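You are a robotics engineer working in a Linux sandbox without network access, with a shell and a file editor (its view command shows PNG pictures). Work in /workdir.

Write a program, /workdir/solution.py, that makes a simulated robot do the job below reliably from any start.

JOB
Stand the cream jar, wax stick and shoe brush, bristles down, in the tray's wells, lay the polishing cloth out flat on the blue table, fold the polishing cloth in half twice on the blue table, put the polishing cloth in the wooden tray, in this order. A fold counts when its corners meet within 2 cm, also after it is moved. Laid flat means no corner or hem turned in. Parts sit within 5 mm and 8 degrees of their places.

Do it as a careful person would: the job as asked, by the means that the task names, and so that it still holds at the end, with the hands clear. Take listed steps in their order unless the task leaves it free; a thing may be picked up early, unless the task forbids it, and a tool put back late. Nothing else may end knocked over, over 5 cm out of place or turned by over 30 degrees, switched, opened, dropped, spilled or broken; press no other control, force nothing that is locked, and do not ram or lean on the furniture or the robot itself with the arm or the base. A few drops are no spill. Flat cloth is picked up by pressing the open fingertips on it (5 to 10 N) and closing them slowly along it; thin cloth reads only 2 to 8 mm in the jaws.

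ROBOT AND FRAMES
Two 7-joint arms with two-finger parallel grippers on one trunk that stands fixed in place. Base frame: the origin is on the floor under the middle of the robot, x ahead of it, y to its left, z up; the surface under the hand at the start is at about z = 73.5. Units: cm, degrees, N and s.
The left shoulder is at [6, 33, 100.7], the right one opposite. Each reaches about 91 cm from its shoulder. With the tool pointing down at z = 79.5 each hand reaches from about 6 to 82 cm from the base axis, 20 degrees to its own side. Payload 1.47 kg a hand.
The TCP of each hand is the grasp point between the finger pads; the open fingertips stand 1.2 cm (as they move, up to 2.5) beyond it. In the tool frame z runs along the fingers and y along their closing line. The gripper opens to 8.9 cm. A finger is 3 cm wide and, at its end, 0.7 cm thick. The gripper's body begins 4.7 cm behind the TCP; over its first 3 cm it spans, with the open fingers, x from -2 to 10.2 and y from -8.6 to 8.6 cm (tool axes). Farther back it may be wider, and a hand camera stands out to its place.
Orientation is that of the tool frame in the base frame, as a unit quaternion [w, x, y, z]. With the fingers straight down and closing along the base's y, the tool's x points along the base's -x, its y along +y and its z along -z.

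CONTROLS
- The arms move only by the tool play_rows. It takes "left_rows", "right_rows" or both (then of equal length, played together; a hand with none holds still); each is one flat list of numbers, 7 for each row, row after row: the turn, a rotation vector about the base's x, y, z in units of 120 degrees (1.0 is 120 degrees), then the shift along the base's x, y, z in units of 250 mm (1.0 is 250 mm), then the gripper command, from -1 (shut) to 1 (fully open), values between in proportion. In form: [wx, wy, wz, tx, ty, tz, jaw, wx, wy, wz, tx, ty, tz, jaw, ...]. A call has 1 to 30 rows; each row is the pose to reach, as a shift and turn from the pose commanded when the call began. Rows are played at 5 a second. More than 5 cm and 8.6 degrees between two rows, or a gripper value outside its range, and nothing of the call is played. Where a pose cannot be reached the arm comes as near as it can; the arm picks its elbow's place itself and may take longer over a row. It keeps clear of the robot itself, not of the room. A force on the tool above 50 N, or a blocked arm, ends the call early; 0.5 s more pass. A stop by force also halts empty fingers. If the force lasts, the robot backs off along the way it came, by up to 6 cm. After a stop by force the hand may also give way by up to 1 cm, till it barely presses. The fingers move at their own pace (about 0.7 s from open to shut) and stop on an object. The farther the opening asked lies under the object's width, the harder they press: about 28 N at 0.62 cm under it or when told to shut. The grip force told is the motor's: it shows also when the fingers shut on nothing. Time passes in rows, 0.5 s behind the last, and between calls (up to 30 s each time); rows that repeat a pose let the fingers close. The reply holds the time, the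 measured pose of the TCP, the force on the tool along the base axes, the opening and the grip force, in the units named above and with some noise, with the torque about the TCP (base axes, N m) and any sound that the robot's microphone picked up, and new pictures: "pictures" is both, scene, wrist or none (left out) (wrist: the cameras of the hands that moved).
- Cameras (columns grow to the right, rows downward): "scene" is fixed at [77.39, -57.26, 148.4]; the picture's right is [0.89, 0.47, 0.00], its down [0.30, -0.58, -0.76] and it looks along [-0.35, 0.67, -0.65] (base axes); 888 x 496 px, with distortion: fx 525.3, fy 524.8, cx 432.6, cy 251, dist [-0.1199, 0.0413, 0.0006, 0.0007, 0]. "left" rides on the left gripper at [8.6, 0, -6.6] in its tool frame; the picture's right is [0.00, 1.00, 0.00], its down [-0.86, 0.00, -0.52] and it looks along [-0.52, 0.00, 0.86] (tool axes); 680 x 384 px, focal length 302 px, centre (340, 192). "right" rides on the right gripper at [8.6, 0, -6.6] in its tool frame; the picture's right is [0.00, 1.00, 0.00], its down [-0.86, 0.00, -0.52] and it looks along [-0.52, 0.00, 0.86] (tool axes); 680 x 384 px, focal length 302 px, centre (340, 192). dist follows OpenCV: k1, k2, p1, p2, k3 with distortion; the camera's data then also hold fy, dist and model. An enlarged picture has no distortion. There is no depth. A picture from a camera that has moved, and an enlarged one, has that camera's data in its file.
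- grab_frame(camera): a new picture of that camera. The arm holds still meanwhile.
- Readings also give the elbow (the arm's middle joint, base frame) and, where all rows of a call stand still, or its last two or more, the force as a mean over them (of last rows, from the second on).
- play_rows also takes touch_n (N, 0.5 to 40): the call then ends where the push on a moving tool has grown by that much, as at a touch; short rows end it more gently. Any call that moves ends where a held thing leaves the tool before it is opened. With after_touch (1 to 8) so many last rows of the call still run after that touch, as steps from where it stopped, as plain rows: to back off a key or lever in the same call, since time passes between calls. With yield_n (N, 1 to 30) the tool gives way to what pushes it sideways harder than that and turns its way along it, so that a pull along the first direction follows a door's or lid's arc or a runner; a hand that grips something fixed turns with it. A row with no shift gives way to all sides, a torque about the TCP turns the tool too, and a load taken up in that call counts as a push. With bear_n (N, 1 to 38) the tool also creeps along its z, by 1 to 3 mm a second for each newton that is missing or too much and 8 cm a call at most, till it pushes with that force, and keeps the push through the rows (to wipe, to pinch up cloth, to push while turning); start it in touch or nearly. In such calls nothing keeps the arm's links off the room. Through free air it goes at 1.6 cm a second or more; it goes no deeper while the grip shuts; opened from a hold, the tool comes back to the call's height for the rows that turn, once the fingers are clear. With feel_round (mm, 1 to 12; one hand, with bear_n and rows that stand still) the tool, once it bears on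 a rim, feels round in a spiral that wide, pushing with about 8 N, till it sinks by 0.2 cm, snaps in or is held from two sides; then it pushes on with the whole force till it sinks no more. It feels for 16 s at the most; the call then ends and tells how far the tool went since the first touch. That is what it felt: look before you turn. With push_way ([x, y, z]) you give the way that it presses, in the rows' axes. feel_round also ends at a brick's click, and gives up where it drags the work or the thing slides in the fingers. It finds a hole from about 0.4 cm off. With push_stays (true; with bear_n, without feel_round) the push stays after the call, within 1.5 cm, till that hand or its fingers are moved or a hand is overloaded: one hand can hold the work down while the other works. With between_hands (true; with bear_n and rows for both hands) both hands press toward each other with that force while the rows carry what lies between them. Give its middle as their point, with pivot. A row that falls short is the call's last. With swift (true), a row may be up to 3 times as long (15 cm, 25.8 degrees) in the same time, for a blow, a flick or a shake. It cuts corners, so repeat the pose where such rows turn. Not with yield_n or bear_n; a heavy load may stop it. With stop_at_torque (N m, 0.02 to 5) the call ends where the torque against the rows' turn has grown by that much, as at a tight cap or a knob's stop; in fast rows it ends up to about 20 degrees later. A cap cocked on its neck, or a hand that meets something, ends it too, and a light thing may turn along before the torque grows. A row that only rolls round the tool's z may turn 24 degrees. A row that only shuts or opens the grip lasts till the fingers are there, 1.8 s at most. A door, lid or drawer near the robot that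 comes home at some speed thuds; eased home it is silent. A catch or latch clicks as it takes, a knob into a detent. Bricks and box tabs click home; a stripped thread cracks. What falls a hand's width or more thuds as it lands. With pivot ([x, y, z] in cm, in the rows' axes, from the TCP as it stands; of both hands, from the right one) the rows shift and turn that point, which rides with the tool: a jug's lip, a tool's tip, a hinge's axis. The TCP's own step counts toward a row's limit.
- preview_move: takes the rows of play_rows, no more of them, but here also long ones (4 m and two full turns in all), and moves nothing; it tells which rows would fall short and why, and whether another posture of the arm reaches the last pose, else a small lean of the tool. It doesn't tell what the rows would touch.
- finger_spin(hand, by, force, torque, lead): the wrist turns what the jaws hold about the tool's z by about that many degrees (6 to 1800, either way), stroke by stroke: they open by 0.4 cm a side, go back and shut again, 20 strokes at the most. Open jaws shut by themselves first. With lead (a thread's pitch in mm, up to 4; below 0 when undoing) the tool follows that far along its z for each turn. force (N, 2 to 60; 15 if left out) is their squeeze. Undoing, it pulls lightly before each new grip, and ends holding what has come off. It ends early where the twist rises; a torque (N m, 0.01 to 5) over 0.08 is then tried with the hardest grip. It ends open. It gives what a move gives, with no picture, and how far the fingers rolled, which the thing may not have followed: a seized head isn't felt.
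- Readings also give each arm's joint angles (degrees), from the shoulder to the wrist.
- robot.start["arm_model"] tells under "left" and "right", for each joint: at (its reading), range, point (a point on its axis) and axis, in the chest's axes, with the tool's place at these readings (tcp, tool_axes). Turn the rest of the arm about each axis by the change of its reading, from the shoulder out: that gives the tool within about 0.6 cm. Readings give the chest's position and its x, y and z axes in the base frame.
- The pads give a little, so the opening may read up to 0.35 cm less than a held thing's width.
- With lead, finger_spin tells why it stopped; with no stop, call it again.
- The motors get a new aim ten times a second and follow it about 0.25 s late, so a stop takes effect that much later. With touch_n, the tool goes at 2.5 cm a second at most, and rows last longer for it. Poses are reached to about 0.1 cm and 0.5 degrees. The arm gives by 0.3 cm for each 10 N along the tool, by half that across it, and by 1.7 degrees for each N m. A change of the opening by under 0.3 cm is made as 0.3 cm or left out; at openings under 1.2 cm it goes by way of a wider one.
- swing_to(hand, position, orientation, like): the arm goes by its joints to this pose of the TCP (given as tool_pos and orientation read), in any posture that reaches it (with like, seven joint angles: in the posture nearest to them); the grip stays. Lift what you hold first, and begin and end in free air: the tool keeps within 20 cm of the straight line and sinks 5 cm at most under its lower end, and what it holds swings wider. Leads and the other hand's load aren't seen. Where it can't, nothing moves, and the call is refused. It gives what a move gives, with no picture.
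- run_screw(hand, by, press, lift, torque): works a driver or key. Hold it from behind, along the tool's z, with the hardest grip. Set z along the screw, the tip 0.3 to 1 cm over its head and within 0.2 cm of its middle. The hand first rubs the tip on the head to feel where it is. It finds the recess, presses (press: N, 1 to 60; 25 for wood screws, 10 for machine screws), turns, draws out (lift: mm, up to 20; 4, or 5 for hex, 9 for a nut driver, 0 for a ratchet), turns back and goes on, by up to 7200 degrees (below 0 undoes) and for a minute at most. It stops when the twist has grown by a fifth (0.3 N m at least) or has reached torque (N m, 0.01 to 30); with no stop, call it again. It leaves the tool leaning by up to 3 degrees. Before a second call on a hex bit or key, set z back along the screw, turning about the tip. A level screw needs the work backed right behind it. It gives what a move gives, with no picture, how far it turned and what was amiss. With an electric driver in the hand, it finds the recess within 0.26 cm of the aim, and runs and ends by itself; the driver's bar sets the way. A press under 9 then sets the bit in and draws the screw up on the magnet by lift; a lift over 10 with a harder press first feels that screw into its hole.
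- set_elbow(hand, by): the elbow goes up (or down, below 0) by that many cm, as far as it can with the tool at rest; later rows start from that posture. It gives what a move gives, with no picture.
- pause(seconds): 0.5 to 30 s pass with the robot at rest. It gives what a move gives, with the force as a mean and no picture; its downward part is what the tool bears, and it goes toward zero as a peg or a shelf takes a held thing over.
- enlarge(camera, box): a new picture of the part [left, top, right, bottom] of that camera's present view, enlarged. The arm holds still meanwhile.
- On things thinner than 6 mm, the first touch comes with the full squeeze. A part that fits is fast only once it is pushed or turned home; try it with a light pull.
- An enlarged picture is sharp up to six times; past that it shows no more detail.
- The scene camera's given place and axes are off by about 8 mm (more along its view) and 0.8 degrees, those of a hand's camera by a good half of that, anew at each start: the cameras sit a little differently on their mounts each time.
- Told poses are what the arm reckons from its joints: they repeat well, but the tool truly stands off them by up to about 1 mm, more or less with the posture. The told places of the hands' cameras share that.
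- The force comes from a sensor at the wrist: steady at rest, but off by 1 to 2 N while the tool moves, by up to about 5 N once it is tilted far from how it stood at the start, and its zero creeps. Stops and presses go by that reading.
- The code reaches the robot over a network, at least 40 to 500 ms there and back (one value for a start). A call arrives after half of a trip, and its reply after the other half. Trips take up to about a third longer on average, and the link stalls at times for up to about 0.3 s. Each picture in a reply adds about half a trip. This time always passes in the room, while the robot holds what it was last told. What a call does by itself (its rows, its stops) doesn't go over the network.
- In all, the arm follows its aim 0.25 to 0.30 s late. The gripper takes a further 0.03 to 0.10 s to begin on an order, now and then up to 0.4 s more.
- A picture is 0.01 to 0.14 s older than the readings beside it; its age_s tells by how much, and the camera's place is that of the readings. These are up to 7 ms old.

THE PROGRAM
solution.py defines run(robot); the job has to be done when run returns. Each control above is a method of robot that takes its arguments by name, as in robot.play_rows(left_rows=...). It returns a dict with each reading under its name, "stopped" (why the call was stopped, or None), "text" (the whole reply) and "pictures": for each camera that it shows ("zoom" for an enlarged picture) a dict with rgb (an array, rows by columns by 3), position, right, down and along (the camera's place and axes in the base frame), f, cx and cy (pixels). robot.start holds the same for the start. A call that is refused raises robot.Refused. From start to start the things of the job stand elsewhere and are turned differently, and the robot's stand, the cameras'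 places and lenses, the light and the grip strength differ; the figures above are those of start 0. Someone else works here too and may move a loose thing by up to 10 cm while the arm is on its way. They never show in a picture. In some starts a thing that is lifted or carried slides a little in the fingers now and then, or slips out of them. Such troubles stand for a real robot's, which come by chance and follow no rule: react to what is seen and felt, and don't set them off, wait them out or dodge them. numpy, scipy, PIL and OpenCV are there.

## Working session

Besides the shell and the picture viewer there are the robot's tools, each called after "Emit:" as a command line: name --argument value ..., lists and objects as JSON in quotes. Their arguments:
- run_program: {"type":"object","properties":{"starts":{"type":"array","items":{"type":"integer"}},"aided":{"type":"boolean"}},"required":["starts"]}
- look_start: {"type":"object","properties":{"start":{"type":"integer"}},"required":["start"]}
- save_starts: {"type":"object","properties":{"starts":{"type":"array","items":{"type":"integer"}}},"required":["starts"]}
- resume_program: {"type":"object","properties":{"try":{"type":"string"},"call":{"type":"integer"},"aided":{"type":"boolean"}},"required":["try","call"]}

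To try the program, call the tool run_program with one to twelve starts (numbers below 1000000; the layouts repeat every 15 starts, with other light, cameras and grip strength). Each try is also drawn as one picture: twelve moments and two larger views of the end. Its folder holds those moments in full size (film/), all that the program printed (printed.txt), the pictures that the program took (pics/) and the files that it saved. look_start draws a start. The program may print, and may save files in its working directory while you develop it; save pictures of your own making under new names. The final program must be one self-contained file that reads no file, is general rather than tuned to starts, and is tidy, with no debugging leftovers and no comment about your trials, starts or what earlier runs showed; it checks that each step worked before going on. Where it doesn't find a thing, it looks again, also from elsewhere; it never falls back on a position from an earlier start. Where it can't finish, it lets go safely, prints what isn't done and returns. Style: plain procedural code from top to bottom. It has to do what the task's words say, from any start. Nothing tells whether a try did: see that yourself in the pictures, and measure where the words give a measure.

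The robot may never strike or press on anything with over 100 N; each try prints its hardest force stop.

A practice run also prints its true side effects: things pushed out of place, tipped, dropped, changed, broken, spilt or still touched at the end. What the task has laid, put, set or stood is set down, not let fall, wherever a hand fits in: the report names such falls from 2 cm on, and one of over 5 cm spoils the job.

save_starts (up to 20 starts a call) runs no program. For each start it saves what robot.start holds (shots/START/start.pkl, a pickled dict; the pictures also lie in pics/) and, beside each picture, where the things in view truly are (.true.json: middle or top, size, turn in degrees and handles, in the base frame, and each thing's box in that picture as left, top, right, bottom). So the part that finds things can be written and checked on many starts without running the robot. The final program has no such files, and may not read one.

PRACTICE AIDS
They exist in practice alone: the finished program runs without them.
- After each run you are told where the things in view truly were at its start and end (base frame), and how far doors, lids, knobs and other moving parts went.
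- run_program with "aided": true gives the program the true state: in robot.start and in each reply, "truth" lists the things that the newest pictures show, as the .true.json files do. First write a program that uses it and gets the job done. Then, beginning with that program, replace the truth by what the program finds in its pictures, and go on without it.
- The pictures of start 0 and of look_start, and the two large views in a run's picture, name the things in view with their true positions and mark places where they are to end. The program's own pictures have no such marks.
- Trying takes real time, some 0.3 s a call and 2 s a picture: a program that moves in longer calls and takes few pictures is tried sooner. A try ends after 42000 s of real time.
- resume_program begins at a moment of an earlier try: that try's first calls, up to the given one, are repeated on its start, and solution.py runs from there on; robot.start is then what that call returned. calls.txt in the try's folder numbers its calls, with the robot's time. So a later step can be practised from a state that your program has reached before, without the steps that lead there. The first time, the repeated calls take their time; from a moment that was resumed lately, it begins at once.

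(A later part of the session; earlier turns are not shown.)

```bash
cd /workdir && cat src/f_fold.py src/y_main.py
```

```text
# ---------------------------------------------------------------- folding and stowing
# Both hands carry a crease or an end of the cloth, and lay it down with that part leading.
# Stations: how far the fingertips are short of the goal, how high, and their tilt.

FIRST_FOLD = [(19.0, 17.0, 0.0), (17.0, 13.0, 8.0), (11.0, 8.0, 20.0), (3.0, 2.5, 32.0), (0.0, 1.2, 32.0)]
LIFT_END = [(0.5, 5.0, 0.0), (2.0, 12.5, 0.0), (-3.0, 12.5, 0.0)]
SECOND_FOLD = [(12.0, 12.5, 0.0), (8.0, 10.7, 12.0), (4.0, 7.3, 22.0), (1.1, 3.6, 22.0), (0.0, 1.4, 22.0)]
LIFT_SQUARE = [(-2.0, 6.0, 0.0), (-7.0, 13.0, 0.0), (-9.0, 21.0, 0.0)]
INTO_BAY = [(14.0, 21.0, 0.0), (14.0, 15.0, 0.0), (13.0, 12.5, 4.0), (8.0, 8.0, 11.0), (2.5, 3.6, 18.0),
            (0.0, 2.2, 18.0)]
HANDS_APART, SLIDE_WIDTH, EDGE_WIDTH, EDGE_TILT, OVERHANG, BITE = 11.4, 8.0, 4.5, 19.0, 1.35, 2.35


def midlines(corners):
    middles = (corners + np.roll(corners, 1, 0)) / 2
    return sorted([middles[[0, 2]], middles[[1, 3]]], key=lambda ends: length(ends[0] - ends[1]))


def near_and_far(line, forward=0.0):
    """The middles of the folded cloth's two ends that follow each other most nearly in this direction."""
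    short, long = midlines(box_of(line))
    axes = [long] if length(long[0] - long[1]) > 0.75 * CLOTH_SIZE else [short, long]
    return max((ends[::k] for ends in axes for k in (1, -1)), key=lambda ends: unit(ends[1] - ends[0]) @ way(forward))


def is_folded(line, times):
    """Whether this is the outline of the cloth folded in half so many times, edge on edge."""
    if line is None or not times:
        return line is not None and is_flat(line, 0.6)
    short, long = (length(a - b) for a, b in midlines(box_of(line)))
    note('folded?', times, short, long, area(line), dists()); zooms(line)  #DBG
    if times == 1:
        return 13.8 < short < 15.9 and 28.5 < long < 30.9 and area(line) > 395
    return 12.5 < short and long < 16.6 and area(line) > 165
def zooms(line):  #DBG
    if S.get('zoomed') == S['calls']: return  #DBG
    Z = []  #DBG
    for p in S['pictures']:  #DBG
        u = project(p, np.c_[line, np.full(len(line), S['z'] + 0.5)]); a, b = np.maximum(u.min(0) - 12, 0), np.minimum(u.max(0) + 12, [679, 383])  #DBG
        try: Z.append(S['robot'].enlarge(camera=p['hand'], box=[int(v) for v in (*a, *b)])['pictures']['zoom'])  #DBG
        except S['robot'].Refused: pass  #DBG
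    S['zoomed'] = S['calls']; dump('see', pictures=S['pictures'], line=line, truth=cloth_truth(), zooms=[dict(z) for z in Z])  #DBG
def dists():  #DBG
    c = np.array(cloth_truth()[0]) if cloth_truth() else np.zeros((4, 3))  #DBG
    return 'DIST', [round(float(length(c[i] - c[j])), 1) for i, j in ((0, 1), (1, 2), (2, 3), (3, 0), (0, 2), (1, 3))]  #DBG


def laying_paths(stations, goal, forward, gap, headings):
    """The hands' paths when they lay what they hold at the goal, the left hand lying across from the right one."""
    across = way(forward + 90.0) * np.sign(way(forward)[0])
    return {hand: [tip_pose(hand, goal - back * way(forward) + SIDE[hand] * gap / 2 * across, height,
                            headings[hand], -tilt * way(forward)) for back, height, tilt in stations]
            for hand in HANDS}


def facing(turn=0.0):
    """Headings at which the hands stand closest together, with their cameras outward."""
    return {hand: turn + SIDE[hand] * 90.0 for hand in HANDS}


def carry_cloth(paths, step):
    """Take the held cloth along these paths; tells whether both hands still hold it."""
    if move(paths, step=step, settle=2) or min(map(opening, HANDS)) < EMPTY:
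        put_cloth_down(HANDS)
        return False
    snap('carried'); note(dists())  #DBG
    return True


def draw_off(forward):
    """Open the tilted fingers, draw them out from under the cloth and bring the hands up and apart."""
    set_jaws(dict.fromkeys(HANDS, 2.5), wait=1)
    paths = {hand: [reaching(hand, *shifted(pose_now(hand), np.append(3.5 * way(forward), 1.0)), spare=0.3)]
             for hand in HANDS}
    move(paths, step=0.8, settle=0)
    for hand in HANDS:
        apart = np.append(5.0 * unit(tcp(hand) - tcp(OTHER[hand]))[:2], 0.0)
        clear = reaching(hand, *shifted(paths[hand][0], np.append(way(forward), 5.0)))
        paths[hand] = [clear, reaching(hand, clear[0] + apart + 4.0 * UP, clear[1])]
    move(paths, step=2.0, settle=0)


def first_fold(line):
    """Pinch the flat cloth at both ends of a midline, lift it till the halves hang together and lay them down."""
    forward, goal = 65.0, np.array([S["edge"] + 22.0, lane() + 6.0])
    corners = line[cdist(square_of(line), line).argmin(1)]
    creases = [(nearest_turn(forward + 90.0 - angle_of(a - b), 0.0), (a + b) / 2, length(a - b) - 4.0)
               for ends in midlines(corners) for a, b in (ends, ends[::-1])]
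    for turn, middle, gap in sorted(creases, key=lambda crease: abs(crease[0])):
        heading = forward - 90.0
        spots = {hand: middle + SIDE[hand] * gap / 2 * way(forward + 90.0 - turn) for hand in HANDS}
        grasps = {hand: pinch_pose(spot, heading - turn) for hand, spot in spots.items()}
        laying = laying_paths(FIRST_FOLD, goal, forward, gap, dict.fromkeys(HANDS, heading))
        paths = {hand: [tip_pose(hand, spot, height, heading - turn) for height in (7.0, 17.0)] + laying[hand]
                 for hand, spot in spots.items()}
        if reachable({hand: [*approach(hand, hover_over(hand, own), 10.0), own, *paths[hand]]
                      for hand, own in grasps.items()}):
            break
    else:
        return
    if not hover(grasps, line, PINCH_WIDTH):
        return
    pinch(grasps, 0.45, (0.0, 0.0))
    if not all(ONE_LAYER <= opening(hand) < WEDGED for hand in HANDS):
        release(HANDS)
    elif carry_cloth({hand: own[:3] for hand, own in paths.items()}, 2.0) \
            and carry_cloth({hand: own[3:] for hand, own in paths.items()}, 1.5):
        draw_off(forward)


def edge_place():
    """Where the cloth's near end is seen to jut over the table's edge: as far between the arms as the tray allows."""
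    return np.array([S["edge"] - OVERHANG - 0.5, np.clip(-3.0, lane() - 11.8, lane() + 11.8)])


def slide_to_edge(line, forward, nudge=None):
    """Press the fingertips on the middle of the folded cloth, and turn and slide it to the table's near edge.

    With a nudge it goes just so far along x.  Tells whether the cloth was there to be slid.
    """
    near, far = near_and_far(line, forward)
    middle, goal, turn = (near + far) / 2, edge_place() + [length(far - near) / 2, 0.0], -angle_of(far - near)
    goal[0] = goal[0] if nudge is None else middle[0] + nudge
    press = pinch_pose(middle, outward("right", middle) - turn / 2, width=SLIDE_WIDTH)
    park("left")
    if not hover({"right": press}, line, SLIDE_WIDTH):
        return False
    come_down({"right": press})
    height = tcp("right")[2] - S["z"] - 0.2
    roomy = [middle[0], np.clip(middle[1], lane() - 7.0, lane() + 7.0)] if abs(turn) > 10 else middle
    go("right", *[pose(at_height(spot, height), press[1] + share * turn)
                  for spot, share in ((middle, 0.0), (roomy, 0.1), (roomy, 0.9), (goal, 1.0))], step=0.5, settle=2)
    note('slid', force("right"), nudge, turn)  #DBG
    go("right", raised("right", 8.0), step=1.0, settle=0)
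    return True


def look_at_end(line):
    """Bring the hands over the cloth's jutting end; gives the point of that end under each, or None."""
    near, far = near_and_far(line)
    note('at edge?', near, far, angle_of(far - near), S["edge"], lane())  #DBG
    if (np.abs(near - edge_place()) > [0.9, 1.5]).any() or abs(angle_of(far - near)) > 3.5:
        return None
    ys = {hand: near[1] + SIDE[hand] * HANDS_APART / 2 for hand in HANDS}
    travel({hand: edge_pose(hand, at_height((S["edge"] + 2.5, y), 5.0), 0.0, EDGE_WIDTH) for hand, y in ys.items()},
           dict.fromkeys(HANDS, EDGE_WIDTH), height=10.0)
    pictures = {hand: take_picture(hand) for hand in HANDS}
    dump('end', pictures=list(pictures.values()), line=line, truth=cloth_truth())  #DBG
    if has_moved(line, pictures["left"]):
        return None
    return {hand: np.array([edge_near(pictures[hand], near[0] + 0.5, y + np.arange(-1.5, 1.5, 0.1)), y])
            for hand, y in ys.items()}


def bring_to_edge(line, times, forward=0.0):
    """Slide the folded cloth till its end juts rightly over the edge; gives its outline and that end, or None."""
    for attempt in range(6):
        ends = None if forward else look_at_end(line)
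        nudge = ends and S["edge"] - OVERHANG - np.mean([end[0] for end in ends.values()])
        note('ends', ends, nudge)  #DBG
        if ends and abs(nudge) < 0.2 + 0.05 * attempt:
            return line, ends
        forward = 0.0 if slide_to_edge(line, forward, nudge) else forward
        line = see_cloth()
        if not is_folded(line, times):
            break
    return None


def edge_pose(hand, tip, tilt, width):
    """The pose with the inner fingertip resting on this point and, by the tilt, the outer one lower down."""
    turned = SIDE[hand] * 90.0, (tilt, 0.0)
    return pose(tip - tool_axes(*turned) @ [0.0, SIDE[hand] * width / 2, tip_length(width)], *turned)


def roll_jaws(tips, stages):
    """Take each hand's jaws through its stages of tilt and opening, with the inner fingertip at rest."""
    rows = {}
    for hand, own in stages.items():
        steps = np.vstack([np.linspace(a, b, 6)[1:] for a, b in zip(own, own[1:])] + [own[-1]] * 2)
        rows[hand] = rows_to(hand, [edge_pose(hand, tips[hand], *step) for step in steps], steps[:, 1])
        S["width"][hand] = own[-1][1]
    play(rows)


def take_at_edge(ends, least, most):
    """Pin the cloth inside the table's edge and roll its jutting end up into the jaws.

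    Tells whether both jaws then read as they should with all layers in them; else it lets go.
    """
    tips = {hand: at_height((max(x + BITE, S["edge"] + 0.7), y), 0.0) for hand, (x, y) in ends.items()}
    grasps = {hand: edge_pose(hand, tips[hand], EDGE_TILT, EDGE_WIDTH) for hand in HANDS}
    if not move({hand: [shifted(own, 4.0 * UP)] for hand, own in grasps.items()}, step=1.0, settle=0):
        come_down(grasps)
    note('arms', *[(S['now'][h + '_joint angles'], S['now'][h + '_elbow']) for h in HANDS])  #DBG
    if all(length(tcp(hand) - own[0]) < 1.4 for hand, own in grasps.items()):
        tips = {hand: at_height(tips[hand], tcp(hand)[2] - grasps[hand][0][2]) for hand in HANDS}
        roll_jaws(tips, {hand: [(EDGE_TILT, EDGE_WIDTH), (EDGE_TILT, tip[0] - ends[hand][0]),
                                (0.0, tip[0] - S["edge"] + 0.3), (0.0, 0.0)] for hand, tip in tips.items()})
        note('closed', *[(opening(h), force(h), S['now'][h + '_grip_force']) for h in grasps])  #DBG
        move({hand: [shifted(pose_now(hand), 1.5 * UP)] for hand in HANDS}, step=0.5, settle=2)
        note('lifted', *[(opening(h), force(h), S['now'][h + '_grip_force']) for h in grasps])  #DBG
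        dump('bit', pictures=[take_picture(h) for h in HANDS], truth=cloth_truth(), tips=tips)  #DBG
        if all(least[hand] <= opening(hand) < most for hand in HANDS):
            return True
        roll_jaws(tips, dict.fromkeys(HANDS, [(0.0, 0.0), (0.0, 0.0), (0.0, EDGE_WIDTH)]))
    move({hand: [pose(at_height(tcp(hand), 9.0), SIDE[hand] * 90.0)] for hand in HANDS}, step=1.0, settle=0)
    return False


def end_paths(stations, goal, forward=0.0):
    """The paths of the hands that hold an end of the folded cloth."""
    return laying_paths(stations, goal, forward, HANDS_APART, facing(nearest_turn(forward, 0.0, 180.0)))


def far_end():
    """The middle of the held strip's far end, as it lies on the table; or None."""
    pictures = [take_picture(hand) for hand in HANDS]
    line = cloth_outline(pictures, 0.3)
    dump('far', pictures=pictures, line=line, truth=cloth_truth())  #DBG
    if line is None or not 12.0 < line[:, 0].max() - tcp("left")[0] < 20.0:
        return None
    short = line[:, 0].max() - line[:, 0]
    y = np.percentile(line[(short > 2.0) & (short < 6.0), 1], [25, 75]).mean()
    end = line[(short < 3.0) & (np.abs(line[:, 1] - y) < 6.0), 0]
    note('far end', np.median(end), y, cloth_truth())  #DBG
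    return np.array([np.median(end), y]) if len(end) else None


def second_fold(line, ends):
    """Lift the strip's near end, see where its far end then lies and lay the one on the other."""
    near, far = near_and_far(line)
    held = sum(ends.values()) / 2 + [BITE, 0.0]
    if not (take_at_edge(ends, {"left": ONE_LAYER, "right": 0.22}, TWO_LAYERS)
            and carry_cloth(end_paths(LIFT_END, held), 1.5)):
        return
    end = far_end()
    end = held + [19.0, 0.0] if end is None else end
    lying = angle_of(end - held)
    goal, forward = end - BITE * way(lying), lying + angle_of(far - near)
    if carry_cloth(end_paths(SECOND_FOLD, goal, forward), 1.2):
        set_jaws(dict.fromkeys(HANDS, 2.5), wait=1)
        for station, gap, step in (((-4.0, 1.1, 0.0), 0.0, 0.6), ((-4.0, 7.0, 0.0), 0.0, 2.0), ((0.0, 12.0, 0.0), 10.0, 3.0)):
            move(laying_paths([station], goal, forward, HANDS_APART + gap, facing(forward)), step=step, settle=0)


def into_bay(stations):
    return end_paths(stations, on_tray(BAY_MIDDLE + [-4.8, 0.0])[:2], S["tray"][2] + 180.0)


def stow(ends):
    """Take the folded cloth by its open end, see where the tray is and lay the cloth in its bay."""
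    if not (take_at_edge(ends, {"left": 0.375, "right": 0.3}, 0.75)
            and carry_cloth(end_paths(LIFT_SQUARE, sum(ends.values()) / 2 + [BITE, 0.0]), 2.0)
            and carry_cloth(into_bay(INTO_BAY[:1]), 2.0)):
        return
    pictures = [take_picture(hand) for hand in HANDS]
    dump('hang', pictures=pictures)  #DBG
    for picture in pictures:
        picture["clear"] &= ~ndimage.binary_dilation(colours(picture)["cloth"], iterations=6)
    refresh_tray(pictures)
    if carry_cloth(into_bay(INTO_BAY), 1.5):
        set_jaws(dict.fromkeys(HANDS, 2.5), wait=1)
        move(into_bay([(-0.5, 1.9, 0.0)]), step=0.6, widths=dict.fromkeys(HANDS, EDGE_WIDTH))
        move(into_bay([(-0.5, 8.0, 0.0)]), step=1.0, settle=0)


# ---------------------------------------------------------------- the job

STEPS = [f"stand the {name} in its well" for name in THINGS] + [
    "lay the cloth out flat", "fold the cloth in half twice", "put the cloth in the tray"]


def begin(robot):
    S.update(robot=robot, now=robot.start, z=73.5, width=dict.fromkeys(HANDS, FULL_OPEN), table=None, done=0,
             frames={}, stood=[], touched=set(), misses=[], pinched={}, posture={}, doubtful=[],
             mount=dict.fromkeys(HANDS, np.zeros(6)), cast=dict.fromkeys(HANDS, np.zeros(2)))


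def fold_twice(line):
    """Fold the flat cloth in half twice; gives its outline if that worked, else None."""
    for _ in range(3):
        first_fold(line)
        line = see_cloth()
        if not is_folded(line, 0):
            break
    at_edge = is_folded(line, 1) and bring_to_edge(line, 1)
    if not at_edge:
        return None
    second_fold(*at_edge)
    line = see_cloth()
    return line if is_folded(line, 2) else None


def put_in_tray(line):
    """Turn the folded cloth's open end to the table's edge and stow it; tells whether it lies folded in the bay."""
    for forward in (180.0, 0.0, 0.0):
        at_edge = bring_to_edge(line, 2, forward)
        if not at_edge:
            break
        stow(at_edge[1])
        line = see_cloth()
        if not is_folded(line, 2):
            break
        if over_tray(line.mean(0)):
            return over_bay(line, 0.3).mean() > 0.95
    return False


def do_steps():
    """Do the steps in their order, counting those that hold; a cloth that goes wrong is laid out anew."""
    for name in THINGS:
        if not stand_in_well(name):
            return
        S["stood"].append(name)
        S["done"] += 1
    pickle.dump({k: v for k, v in S.items() if k not in ('robot', 'now', 'pictures')}, open('state.pkl', 'wb'))  #DBG
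    for _ in range(4):
        note('ROUND')  #DBG
        S["done"] = len(THINGS)
        line = spread_cloth()
        if line is None:
            return
        S["done"] += 1
        line = fold_twice(line)
        if line is not None:
            S["done"] += 1
            if put_in_tray(line):
                S["done"] += 1
                return


def run(robot):
    begin(robot)
    if survey():
        do_steps()
    park(*HANDS)
    print('t', S['now']['t'])  #DBG
    for step in STEPS[S["done"]:]:
        print("Not done:", step)
```

```bash
cd /workdir && cat src/b_vision.py
```

```text
# ---------------------------------------------------------------- cameras

def take_picture(hand):
    """A picture from a hand's camera, with what is needed to measure in it."""
    reply = S["robot"].grab_frame(camera=hand)
    S['calls'] = S.get('calls', 0) + 1; S['truth'] = reply.get('truth', [])  #DBG
    return prepare(reply["pictures"][hand], hand, opening(hand))


def prepare(raw, hand, width):
    rgb = np.ascontiguousarray(raw["rgb"])
    picture = {"hand": hand, "width": width, "rgb": rgb, "f": raw["f"],
               "centre": np.array([raw["cx"], raw["cy"]]) - 0.5,
               "told_place": np.array(raw["position"], float),
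               "told_axes": np.array([raw["right"], raw["down"], raw["along"]], float)}
    picture["log"] = np.log(cv2.GaussianBlur(rgb.astype(np.float32), (0, 0), 0.8) + 12)
    picture["clear"] = ~finger_mask(picture)
    picture['n'] = S.get('calls', 0)  #DBG
    return picture


def camera_of(picture, mount=None):
    """The camera's place and axes, corrected for how it sits on its mount."""
    mount = S["mount"][picture["hand"]] if mount is None else mount
    turn = Rotation.from_rotvec(np.radians(mount[3:])).as_matrix()
    return picture["told_place"] + mount[:3] @ picture["told_axes"], turn @ picture["told_axes"]


def project(picture, points, mount=None):
    place, axes = camera_of(picture, mount)
    seen = (np.asarray(points) - place) @ axes.T
    return seen[..., :2] / np.maximum(seen[..., 2:], 0.1) * picture["f"] + picture["centre"]


def on_level(picture, pixels, height):
    """Where the rays through these pixels meet the level at this height over the table."""
    place, axes = camera_of(picture)
    flat = (np.asarray(pixels, float) - picture["centre"]) / picture["f"]
    rays = flat @ axes[:2] + axes[2]
    return place + rays * (S["z"] + height - place[2]) / np.minimum(rays[..., 2:], -0.05)


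def sample(image, pixels):
    """The image's values at these pixels; zero outside it."""
    grid = np.asarray(pixels, np.float32).reshape(-1, pixels.shape[-2], 2)
    values = cv2.remap(np.asarray(image, np.float32), grid, None, cv2.INTER_LINEAR)
    return values.reshape(pixels.shape[:-1] + image.shape[2:])


def hull_mask(picture, points, grow=0):
    mask = np.zeros(picture["rgb"].shape[:2], np.uint8)
    pixels = np.clip(project(picture, points), -3000, 3000)
    cv2.fillConvexPoly(mask, cv2.convexHull(np.round(pixels).astype(np.int32)), 1)
    return (cv2.dilate(mask, np.ones((2 * grow + 1,) * 2, np.uint8)) if grow else mask) > 0


def finger_mask(picture):
    """The pixels that the camera's own fingers may cover."""
    right, down, along = picture["told_axes"]
    sin, cos = np.sin(np.radians(CAMERA_PITCH)), np.cos(np.radians(CAMERA_PITCH))
    axes = np.array([-cos * down - sin * along, right, cos * along - sin * down])
    half, tip = picture["width"] / 2, tip_length(picture["width"])
    mask = np.zeros(picture["rgb"].shape[:2], bool)
    for side in (-1, 1):
        finger = np.array([[x, side * (half + y), tip - back] for x in (-1.5, 1.45)
                           for back, thick in ((0.1, 0.6), (1.5, 1.1), (5.0, 1.9), (6.2, 2.6)) for y in (0, thick)])
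        mask |= hull_mask(picture, picture["told_place"] + (finger - CAMERA_IN_TOOL) @ axes,
                          grow=4 if S["mount"][picture["hand"]].any() else 16)
    return mask


def view_pose(xy, height, heading=0.0, slant=0.0):
    """The pose whose camera looks at this spot from this height, slanting back by so much."""
    lean = (CAMERA_PITCH - slant) * way(heading)
    place = at_height(np.asarray(xy[:2]) + height * np.tan(np.radians(slant)) * way(heading), height)
    return pose(place - tool_axes(heading, lean) @ CAMERA_IN_TOOL, heading, lean)


def hues(picture):
    """Per pixel: how much redder than green, and how much greener than blue."""
    log = picture["log"]
    return log[..., 0] - log[..., 1], log[..., 1] - log[..., 2]


def measure_cast(picture):
    """The camera's colour cast, from how the lit blue table looks in it."""
    warm, yellow = hues(picture)
    blue = picture["clear"] & (warm < -0.07) & (yellow < 0.12)
    if blue.sum() < 3000:
        return np.zeros(2)
    lit = blue & (picture["log"][..., 2] >= np.percentile(picture["log"][..., 2][blue], 60))
    return (np.array([np.median(warm[lit]), np.median(yellow[lit])]) - [-0.23, -0.12]) * [0.4, 0.9]


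def colours(picture):
    """Masks of the blue table, the yellow cloth, red, wood and pale things."""
    if "blue" not in picture:
        cast = S["cast"][picture["hand"]]
        warm, yellow = (hue - part for hue, part in zip(hues(picture), cast))
        clear = picture["clear"]
        picture["blue"] = clear & (warm < -0.035) & (yellow < 0.25)
        picture["red"] = clear & (warm > 0.12) & (warm - yellow > 0.2)
        picture["cloth"] = clear & (yellow > 0.45 + 0.45 * np.maximum(warm, 0))
        picture["glaring"] = clear & (picture["log"][..., 1] > 5.35) & (warm < 0.09)
        picture["not blue"] = clear & ((yellow > 0.24) | (picture["log"][..., 0] > 5.3) & (warm + yellow > 0.03))
        rest = clear & ~picture["blue"] & ~picture["cloth"] & ~picture["red"]
        picture["pale"] = rest & (warm < 0.13) & (yellow < 0.36) & (picture["log"][..., 1] > 4.2)
        picture["wood"] = rest & (warm > 0.04) & (yellow > 0.14)
    return picture


def find_edges(picture, points, tangents, reach):
    """Look across a model's edge for the picture's edge: its pixels, normals and strength."""
    pixels = project(picture, points)
    along = unit(project(picture, points + 0.05 * tangents) - pixels)
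    normals = along[:, ::-1] * [1, -1]
    steps = np.arange(-reach - 1.0, reach + 1.01, 0.5)
    lines = pixels[:, None] + normals[:, None] * steps[:, None]
    profile = sum(sample(picture["log"], lines + k * along[:, None]) for k in (-1.5, 0, 1.5)) / 3
    slope = np.diff(np.exp(profile / 2), axis=1)
    grey = slope.mean(2, keepdims=True)
    slope = np.hypot(grey[..., 0], 1.5 * length(slope - grey))
    middles = (steps[1:] + steps[:-1]) / 2
    peaks = (slope[:, 1:-1] >= slope[:, :-2]) & (slope[:, 1:-1] >= slope[:, 2:])
    best = np.argmax(peaks * slope[:, 1:-1] * np.exp(-0.7 * (middles[1:-1] / reach) ** 2), axis=1) + 1
    before, peak, after = (slope[np.arange(len(best)), best + k] for k in (-1, 0, 1))
    offset = middles[best] + 0.25 * np.clip((after - before) / np.maximum(2 * peak - before - after, 1e-6), -1, 1)
    seen = sample(picture["clear"], lines).min(1) > 0.99
    strength = np.clip((peak - 0.04) / 0.12, 0, 1) * peaks.any(1)
    return pixels + normals * offset[:, None], normals, np.where(seen, strength, -1.0)


# ---------------------------------------------------------------- table and tray

def outline(corners, spacing):
    """Points along a closed polygon, with its direction at each."""
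    points, tangents = [], []
    for a, b in zip(corners, np.roll(corners, -1, 0)):
        count = max(1, int(round(length(b - a) / spacing)))
        points += [a + (b - a) * (i + 0.5) / count for i in range(count)]
        tangents += [unit(b - a)] * count
    return np.array(points), np.array(tangents)


def tray_rims():
    rims = [outline(rectangle((0, 0), TRAY_SIZE), 1.0), outline(rectangle(BAY_MIDDLE, (BAY_SIZE,) * 2), 1.0),
            outline(rectangle(WELLS["shoe brush"], (3.8, 8.9)), 0.5),
            outline(circle(WELLS["cream jar"], 2.37), 1.0), outline(circle(WELLS["wax stick"], 1.27, 16), 1.0)]
    return [np.pad(np.vstack(part), ((0, 0), (0, 1))) for part in zip(*rims)]


def on_tray(points, height=TRAY_HEIGHT, tray=None):
    """Base coordinates of points that are given along the tray's own axes."""
    x, y, turn = S["tray"] if tray is None else tray
    points = np.asarray(points, float)[..., :2]
    return points @ about(UP, turn).T[:2] + [x, y, S["z"] + height]


def map_points(low, high, cell, height):
    xs, ys = np.arange(low[0], high[0], cell), np.arange(low[1], high[1], cell)
    return np.stack(np.broadcast_arrays(xs[:, None], ys[None], S["z"] + height), -1)


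def search_tray(pictures):
    """The tray's rough place and turn: where its rims meet the most edges."""
    cell = 0.25
    grid = map_points((25, -55), (95, 55), cell, TRAY_HEIGHT)
    slopes, seen = 0.0, 0.0
    for picture in pictures:
        pixels = project(picture, grid)
        clear = ndimage.minimum_filter(sample(picture["clear"], pixels), 7) > 0.99
        level = cv2.GaussianBlur(sample(picture["log"][..., 0], pixels), (0, 0), 1.0)
        slope = np.stack(np.gradient(level), -1)
        slopes = slopes + slope / np.hypot(length(slope), 0.04)[..., None] * clear[..., None]
        seen = seen + clear
    slopes = slopes / np.maximum(seen, 1)[..., None]
    points, tangents = tray_rims()
    outside = np.abs(points[:, :2] / TRAY_SIZE).max(1) > 0.499
    best = (-np.inf, None)
    for turn in np.arange(-180, 180, 2.0):
        spin = about(UP, turn)[:2, :2]
        cells = np.round(points[:, :2] @ spin.T / cell).astype(int) + 70
        normals = (tangents[:, [1, 0]] * [1, -1]) @ spin.T * np.where(outside, -1, 1)[:, None]
        kernel = np.zeros((141, 141, 2), np.float32)
        np.add.at(kernel, tuple(cells.T), normals)
        score = sum(cv2.filter2D(slopes[..., k].astype(np.float32), -1, kernel[..., k],
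                                 borderType=cv2.BORDER_CONSTANT) for k in (0, 1))
        if score.max() > best[0]:
            best = (score.max(), [*grid[np.unravel_index(score.argmax(), score.shape)][:2], turn])
    note('search_tray', best[0] / len(points), np.array(best[1]))  #DBG
    return np.array(best[1])


def fit_tray(pictures, tray, calibrate=False, reaches=(6, 4, 2.5, 2)):
    """Refine the tray's place, and the cameras' mounts if asked; also tells the share that fits."""
    points, tangents = tray_rims()
    hands = sorted({picture["hand"] for picture in pictures}) if calibrate else []
    start = np.concatenate([tray, *[S["mount"][hand] for hand in hands]])
    values = start.copy()

    def misfit(trial):
        mounts = {hand: trial[3 + 6 * i:9 + 6 * i] for i, hand in enumerate(hands)}
        rims = on_tray(points, tray=trial[:3])
        errors = [((project(picture, rims, mounts.get(picture["hand"])) - found) * normals).sum(1)
                  * np.maximum(strength, 0) for picture, (found, normals, strength) in zip(pictures, edges)]
        return np.concatenate([*errors, 0.1 * (trial[:3] - start[:3]), trial[3:]])

    for reach in reaches:
        rims, turned = on_tray(points, tray=values[:3]), tangents @ about(UP, values[2]).T
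        edges = [find_edges(picture, rims, turned, reach) for picture in pictures]
        values = least_squares(misfit, values, loss="cauchy", f_scale=reach / 4, max_nfev=12).x
        S["mount"].update({hand: values[3 + 6 * i:9 + 6 * i] for i, hand in enumerate(hands)})
    strength = np.concatenate([edge[2] for edge in edges])
    fits = (np.abs(misfit(values)[:len(strength)]) < 1.0) & (strength > 0.5)
    return values[:3], fits.sum() / max((strength >= 0).sum(), 40)


def measure_table(pictures):
    """The blue table's lowest and highest x and y."""
    grid = map_points((20, -70), (105, 70), 0.4, 0.0)
    blue = np.any([sample(colours(picture)["blue"], project(picture, grid)) > 0.5 for picture in pictures], 0)
    labels, count = ndimage.label(ndimage.binary_opening(blue, iterations=2))
    if not count:
        return None
    spots = grid[labels == np.argmax(np.bincount(labels[labels > 0]))][:, :2]
    return np.percentile(spots, [0.1, 99.9], axis=0) + [[-0.2], [0.2]]


def edge_near(picture, x, ys):
    """The x of the edge that runs along these ys near this x, at the height of the table."""
    for reach in (18, 5):
        points = np.stack(np.broadcast_arrays(x, ys, S["z"]), -1)
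        found, _, strength = find_edges(picture, points, np.array([0.0, 1.0, 0.0]), reach)
        spots = on_level(picture, found[strength > 0.5], 0.0)
        x = np.median(spots[:, 0]) if len(spots) > len(ys) / 4 else x
    note('edge', x, len(spots), len(ys))  #DBG
    return x


# ---------------------------------------------------------------- finding the three things
# A thing's frame is (middle of its foot, its axes).

def rounded_block(size, radius, low, high):
    corners = rectangle((0, 0), np.array(size) - 2 * radius)
    return np.vstack([lathe((0.4 * radius, low), (radius, low + 0.6 * radius), (radius, high - radius),
                            (0.75 * radius, high - 0.3 * radius), (0.1 * radius, high))[::2] + [*corner, 0]
                      for corner in corners])


# The convex parts of each thing, from the top down; the colour is that of the part named by "tinted".
THINGS = {
    "cream jar": {"width": 4.4, "span": 4.4, "height": 4.0, "grip": 3.1, "colour": "pale", "tinted": 0,
                  "parts": [lathe((2.25, 3.95)), lathe((2.2, 0.0), (2.25, 3.95))]},
    "wax stick": {"width": 2.2, "span": 2.2, "height": 5.8, "grip": 3.0, "colour": "red", "tinted": 1,
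                  "parts": [lathe((0.93, 3.9), (0.93, 5.2), (0.58, 5.8)), lathe((1.1, 0.0), (1.1, 3.9))]},
    "shoe brush": {"width": 3.4, "span": 8.5, "height": 3.5, "grip": 2.8, "colour": "wood", "tinted": 0,
                   "parts": [rounded_block((8.5, 3.43), 0.6, 1.7, 3.5),
                             np.vstack([np.c_[rectangle((0, 0), (7.9, 2.9)), [z] * 4] for z in (0.0, 1.7)])]},
}


def placed(points, frame):
    return frame[0] + np.asarray(points) @ frame[1].T


def middle_of(name, frame):
    return placed(UP * THINGS[name]["height"] / 2, frame)


def tilt_of(frame):
    return float(np.degrees(np.arccos(np.clip(frame[1][2, 2], -1, 1))))


def tipped(name, middle, heading, tilt):
    """The frame of the thing with its middle here, tipped by so much about its x axis, which has this heading."""
    axes = about(UP, heading) @ about((1, 0, 0), tilt)
    return middle - axes[:, 2] * THINGS[name]["height"] / 2, axes


def silhouette(picture, points, count=48):
    """Points along the outline of a convex body as this picture shows it, with directions."""
    order = cv2.convexHull(project(picture, points).astype(np.float32), returnPoints=False)[:, 0]
    corners = points[np.append(order, order[0])]
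    run = np.append(0, np.cumsum(length(np.diff(project(picture, corners), axis=0))))
    marks = (np.arange(count) + 0.5) * run[-1] / count
    side = np.clip(np.searchsorted(run, marks) - 1, 0, len(order) - 1)
    share = ((marks - run[side]) / np.maximum(run[side + 1] - run[side], 1e-6))[:, None]
    return corners[side] * (1 - share) + corners[side + 1] * share, unit(corners[side + 1] - corners[side])


def appearance(name, picture, frame, hidden=0.0):
    """The thing's visible edges, as points and directions, and the pixels of each of its two parts."""
    bodies = [placed(np.maximum(part, [-9, -9, hidden]), frame) for part in THINGS[name]["parts"]]
    covered, edges, masks = np.zeros_like(picture["clear"]), [], [None, None]
    for k in (0, 1) if (picture["told_place"] - middle_of(name, frame)) @ frame[1][:, 2] > 0 else (1, 0):
        points, tangents = silhouette(picture, bodies[k])
        edges.append(np.c_[points, tangents][sample(covered, project(picture, points)) < 0.5])
        masks[k] = hull_mask(picture, bodies[k]) & ~covered & picture["clear"]
        covered |= hull_mask(picture, bodies[k], grow=1)
    return *np.hsplit(np.vstack(edges), 2), masks


def agreement(name, picture, frame, hidden=0.0, colourless=0.15):
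    """How well the picture shows the thing at this frame, by edges all round it and by colour: 0 to 1."""
    points, tangents, masks = appearance(name, picture, frame, hidden)
    middle, pixels, tinted = middle_of(name, frame), project(picture, points), masks[THINGS[name]["tinted"]]
    tolerance = max(1.4, 0.08 * picture["f"] / length(middle - picture["told_place"]))
    found, _, strength = find_edges(picture, points, tangents, tolerance + 1)
    fits = (length(found - pixels) < tolerance) & (strength > 0.4)
    sectors = np.floor(np.arctan2(*(pixels - pixels.mean(0)).T) * 4 / np.pi) % 8
    shares = sorted(fits[own].mean() for own in [(sectors == k) & (strength >= 0) for k in range(8)] if own.sum() > 1)
    if len(shares) < 3:
        return 0.0
    coloured = colours(picture)[THINGS[name]["colour"]][tinted].sum() / max(tinted.sum(), 10)
    return (np.mean(shares) + np.mean(shares[:(len(shares) + 1) // 3])) / 2 * min(1.0, colourless + coloured / 0.5)


def fit_thing(name, pictures, frame, shifts, turns=(), slack=0.8, hidden=0.0):
    """Move a thing's frame along and about these axes till its outline fits; also tells how well."""
    shifts, turns = np.reshape(shifts, (-1, 3)), np.reshape(turns, (-1, 3))
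    middle = middle_of(name, frame)

    def moved(values):
        turn = Rotation.from_rotvec(values[len(shifts):] @ turns / 4).as_matrix()
        return middle + values[:len(shifts)] @ shifts + turn @ (frame[0] - middle), turn @ frame[1]

    def misfit(values):
        trial = moved(values)
        return np.concatenate([((project(picture, placed(own, trial)) - found) * normals).sum(1)
                               * np.maximum(strength, 0)
                               for picture, own, found, normals, strength in edges] + [0.6 * values])

    values = np.zeros(len(shifts) + len(turns))
    scale = max(picture["f"] / length(middle - picture["told_place"]) for picture in pictures)
    for reach in np.maximum(np.array([1, 0.7, 0.4, 0.2, 0.1]) * slack * scale, 2.0):
        current, edges = moved(values), []
        for picture in pictures:
            points, tangents, _ = appearance(name, picture, current, hidden)
            edges.append((picture, (points - current[0]) @ current[1], *find_edges(picture, points, tangents, reach)))
        values = least_squares(misfit, values, loss="cauchy", f_scale=reach / 4, max_nfev=6).x
    return moved(values), np.mean([agreement(name, picture, moved(values), hidden) for picture in pictures])


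def fit_resting(name, pictures, frame, slacks=(0.3, 0.9), hidden=0.0):
    """Slide and turn the thing on what it rests on till its outline fits; also tells how well."""
    turns = [UP] * (name == "shoe brush" or tilt_of(frame) > 5) + [frame[1][:, 0]] * (5 < tilt_of(frame) < 75)
    return max((fit_thing(name, pictures, frame, np.eye(3)[:2], turns, slack, hidden) for slack in slacks),
               key=lambda fit: fit[1])


def over_tray(points, margin=0.0, middle=(0.0, 0.0), size=TRAY_SIZE):
    local = (np.asarray(points)[..., :2] - S["tray"][:2]) @ about(UP, S["tray"][2])[:2, :2]
    return (np.abs(local - middle) < np.array(size) / 2 + margin).all(-1)


def over_bay(points, margin=0.0):
    return over_tray(points, margin, BAY_MIDDLE, BAY_SIZE)


def over_table(points, margin=0.0):
    xy = np.asarray(points)[..., :2]
    return ((xy > S["table"][0] - margin) & (xy < S["table"][1] + margin)).all(-1)


def ground(points):
    """The height over the table of the top on which a thing rests at these points."""
    return np.where(over_bay(points), TRAY_FLOOR, TRAY_HEIGHT * over_tray(points, 0.5))


def red_spots(picture, height):
    """Where the largest red patches over the table are, if they lie at this height."""
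    _, _, stats, middles = cv2.connectedComponentsWithStats(colours(picture)["red"].astype(np.uint8))
    spots = [on_level(picture, middles[i], height) for i in np.argsort(-stats[1:, 4]) + 1 if stats[i, 4] >= 8]
    return [spot for spot in spots if over_table(spot, np.array([0, 4]))][:6]


def standing_guesses(name, picture, level):
    """Frames at which the thing may stand on a top of this level, by its colour and the outline of its own top."""
    thing, cell = THINGS[name], 0.2
    if name == "wax stick":
        return [(at_height(spot, level), np.eye(3)) for spot in red_spots(picture, level + 1.8) if ground(spot) == level]
    grid = map_points(S["table"][0] - 10, S["table"][1] + 10, cell, level + thing["height"] - 0.2)
    pixels = project(picture, grid)
    down, across = np.gradient(cv2.GaussianBlur(sample(picture["log"], pixels), (0, 0), 0.8), axis=(0, 1))
    tensor = np.stack([(down * down).sum(-1), (down * across).sum(-1), (across * across).sum(-1)], -1)
    tensor = (tensor / (tensor[..., :1] + tensor[..., 2:] + 0.006)).astype(np.float32)
    inside = sample(colours(picture)[thing["colour"]], pixels)
    top = circle((0, 0), 2.2, 40) if name == "cream jar" else rectangle((0, 0), (8.4, 3.3))
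    scores, turns = [], np.arange(0, 180, 6.0 if name == "shoe brush" else 180.0)
    for turn in turns:
        corners = top @ about(UP, turn)[:2, :2].T
        points, tangents = outline(corners, 0.3)
        rim, body = np.zeros((51, 51, 3), np.float32), np.zeros((51, 51), np.float32)
        np.add.at(rim, tuple(np.round(points / cell).astype(int).T + 25),
                  np.c_[tangents[:, 1] ** 2, -2 * tangents[:, 0] * tangents[:, 1], tangents[:, 0] ** 2])
        cv2.fillConvexPoly(body, np.round(0.8 * corners[:, ::-1] / cell).astype(np.int32) + 25, 1.0)
        edge = sum(cv2.filter2D(tensor[..., k], -1, rim[..., k]) for k in range(3)) / len(points)
        scores.append(edge * cv2.filter2D(inside, -1, body / body.sum()))
    score = np.max(scores, 0) * (over_table(grid, np.array([-1, 5])) & (ground(grid) == level))
    peaks = np.argwhere((score == ndimage.maximum_filter(score, 15)) & (score > 0.2))
    peaks = sorted(map(tuple, peaks), key=lambda peak: -score[peak])[:3]
    return [(at_height(grid[peak], level), about(UP, turns[np.argmax([s[peak] for s in scores])])) for peak in peaks]


def fallen_guesses(name, picture):
    """Frames at which the thing may have come to rest after it slipped out of the fingers."""
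    guesses = [guess for level in (0.0, TRAY_FLOOR, TRAY_HEIGHT) for guess in standing_guesses(name, picture, level)
               if length(guess[0] - on_tray(WELLS[name])) > 0.8]
    headings = range(0, 360, 30)
    if name == "cream jar":
        guesses += [tipped(name, foot + 2.2 * UP, heading, 90.0) for foot, _ in guesses for heading in headings[:6]]
        guesses += [tipped(name, on_tray(WELLS[name], 3.4), heading, 42.0) for heading in headings]
    if name == "wax stick":
        guesses += [tipped(name, at_height(spot[:2] + way(heading - 90.0), ground(spot) + 1.1), heading, 90.0)
                    for spot in red_spots(picture, 1.1)[:2] for heading in headings]
    return guesses


def rolled_as_seen(name, picture, frame):
    """The brush's frame, rolled about its length till its back is where the picture is yellower than its bristles."""
    woody = np.clip(hues(picture)[1] - S["cast"][picture["hand"]][1] - 0.27, -0.08, 0.08) * colours(picture)["wood"]
    rolls = [fit_resting(name, [picture], tipped(name, middle_of(name, frame), angle_of(frame[1][:, 0]), tilt))[0]
             for tilt in (0, 87, -87, 180)]
    parts = [appearance(name, picture, roll)[2] for roll in rolls]
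    return rolls[np.argmax([woody[back].sum() - woody[bristles].sum() for back, bristles in parts])]


def ended_as_seen(name, picture, frame):
    """The lying jar's frame, turned end for end if its yellowish label is seen where its white lid should be."""
    ends = [frame, tipped(name, middle_of(name, frame), angle_of(frame[1][:, 0]) + 180.0, 90.0)]
    band = np.array([[*2.2 * way(angle), z] for angle in range(40, 141, 5) for z in np.arange(0.7, 1.5, 0.1)])
    return max(ends, key=lambda own: sample(hues(picture)[1], project(picture, placed(band, own))).mean())


def in_view(picture, point, margin=15):
    pixel = project(picture, point)
    size = np.array(picture["clear"].shape[::-1])
    return bool((pixel > margin).all() and (pixel < size - margin).all()
                and picture["clear"][int(pixel[1]), int(pixel[0])])


def search_thing(name, pictures, least=0.25):
    """The frame of the thing where these pictures show it best, and where it was not missed before; or None."""
    found, fallen = [], name in S["touched"]
    for picture in pictures:
        for guess in fallen_guesses(name, picture) if fallen else standing_guesses(name, picture, 0.0):
            frame, quality = fit_resting(name, [picture], guess)
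            if fallen and name == "shoe brush":
                frame, quality = fit_resting(name, [picture], rolled_as_seen(name, picture, frame), [0.3])
            others = [other for other in pictures if other is not picture and in_view(other, middle_of(name, frame))]
            if others and quality > 0.3:
                quality = 0.6 * quality + 0.4 * fit_resting(name, others, frame, [0.5])[1]
            misses = sum(length(spot - frame[0]) < 2.5 for spot in S["misses"])
            found += [(frame, quality * 0.8 ** ~over_table(frame[0], 0.5) * 0.4 ** misses)] if quality > least else []
    note('search', name, *[(middle_of(name, f), round(tilt_of(f)), round(angle_of(f[1][:, 2])), round(float(q), 2)) for f, q in sorted(found, key=lambda f: -f[1])[:4]])  #DBG
    return max(found, key=lambda fit: fit[1], default=[None])[0]
```

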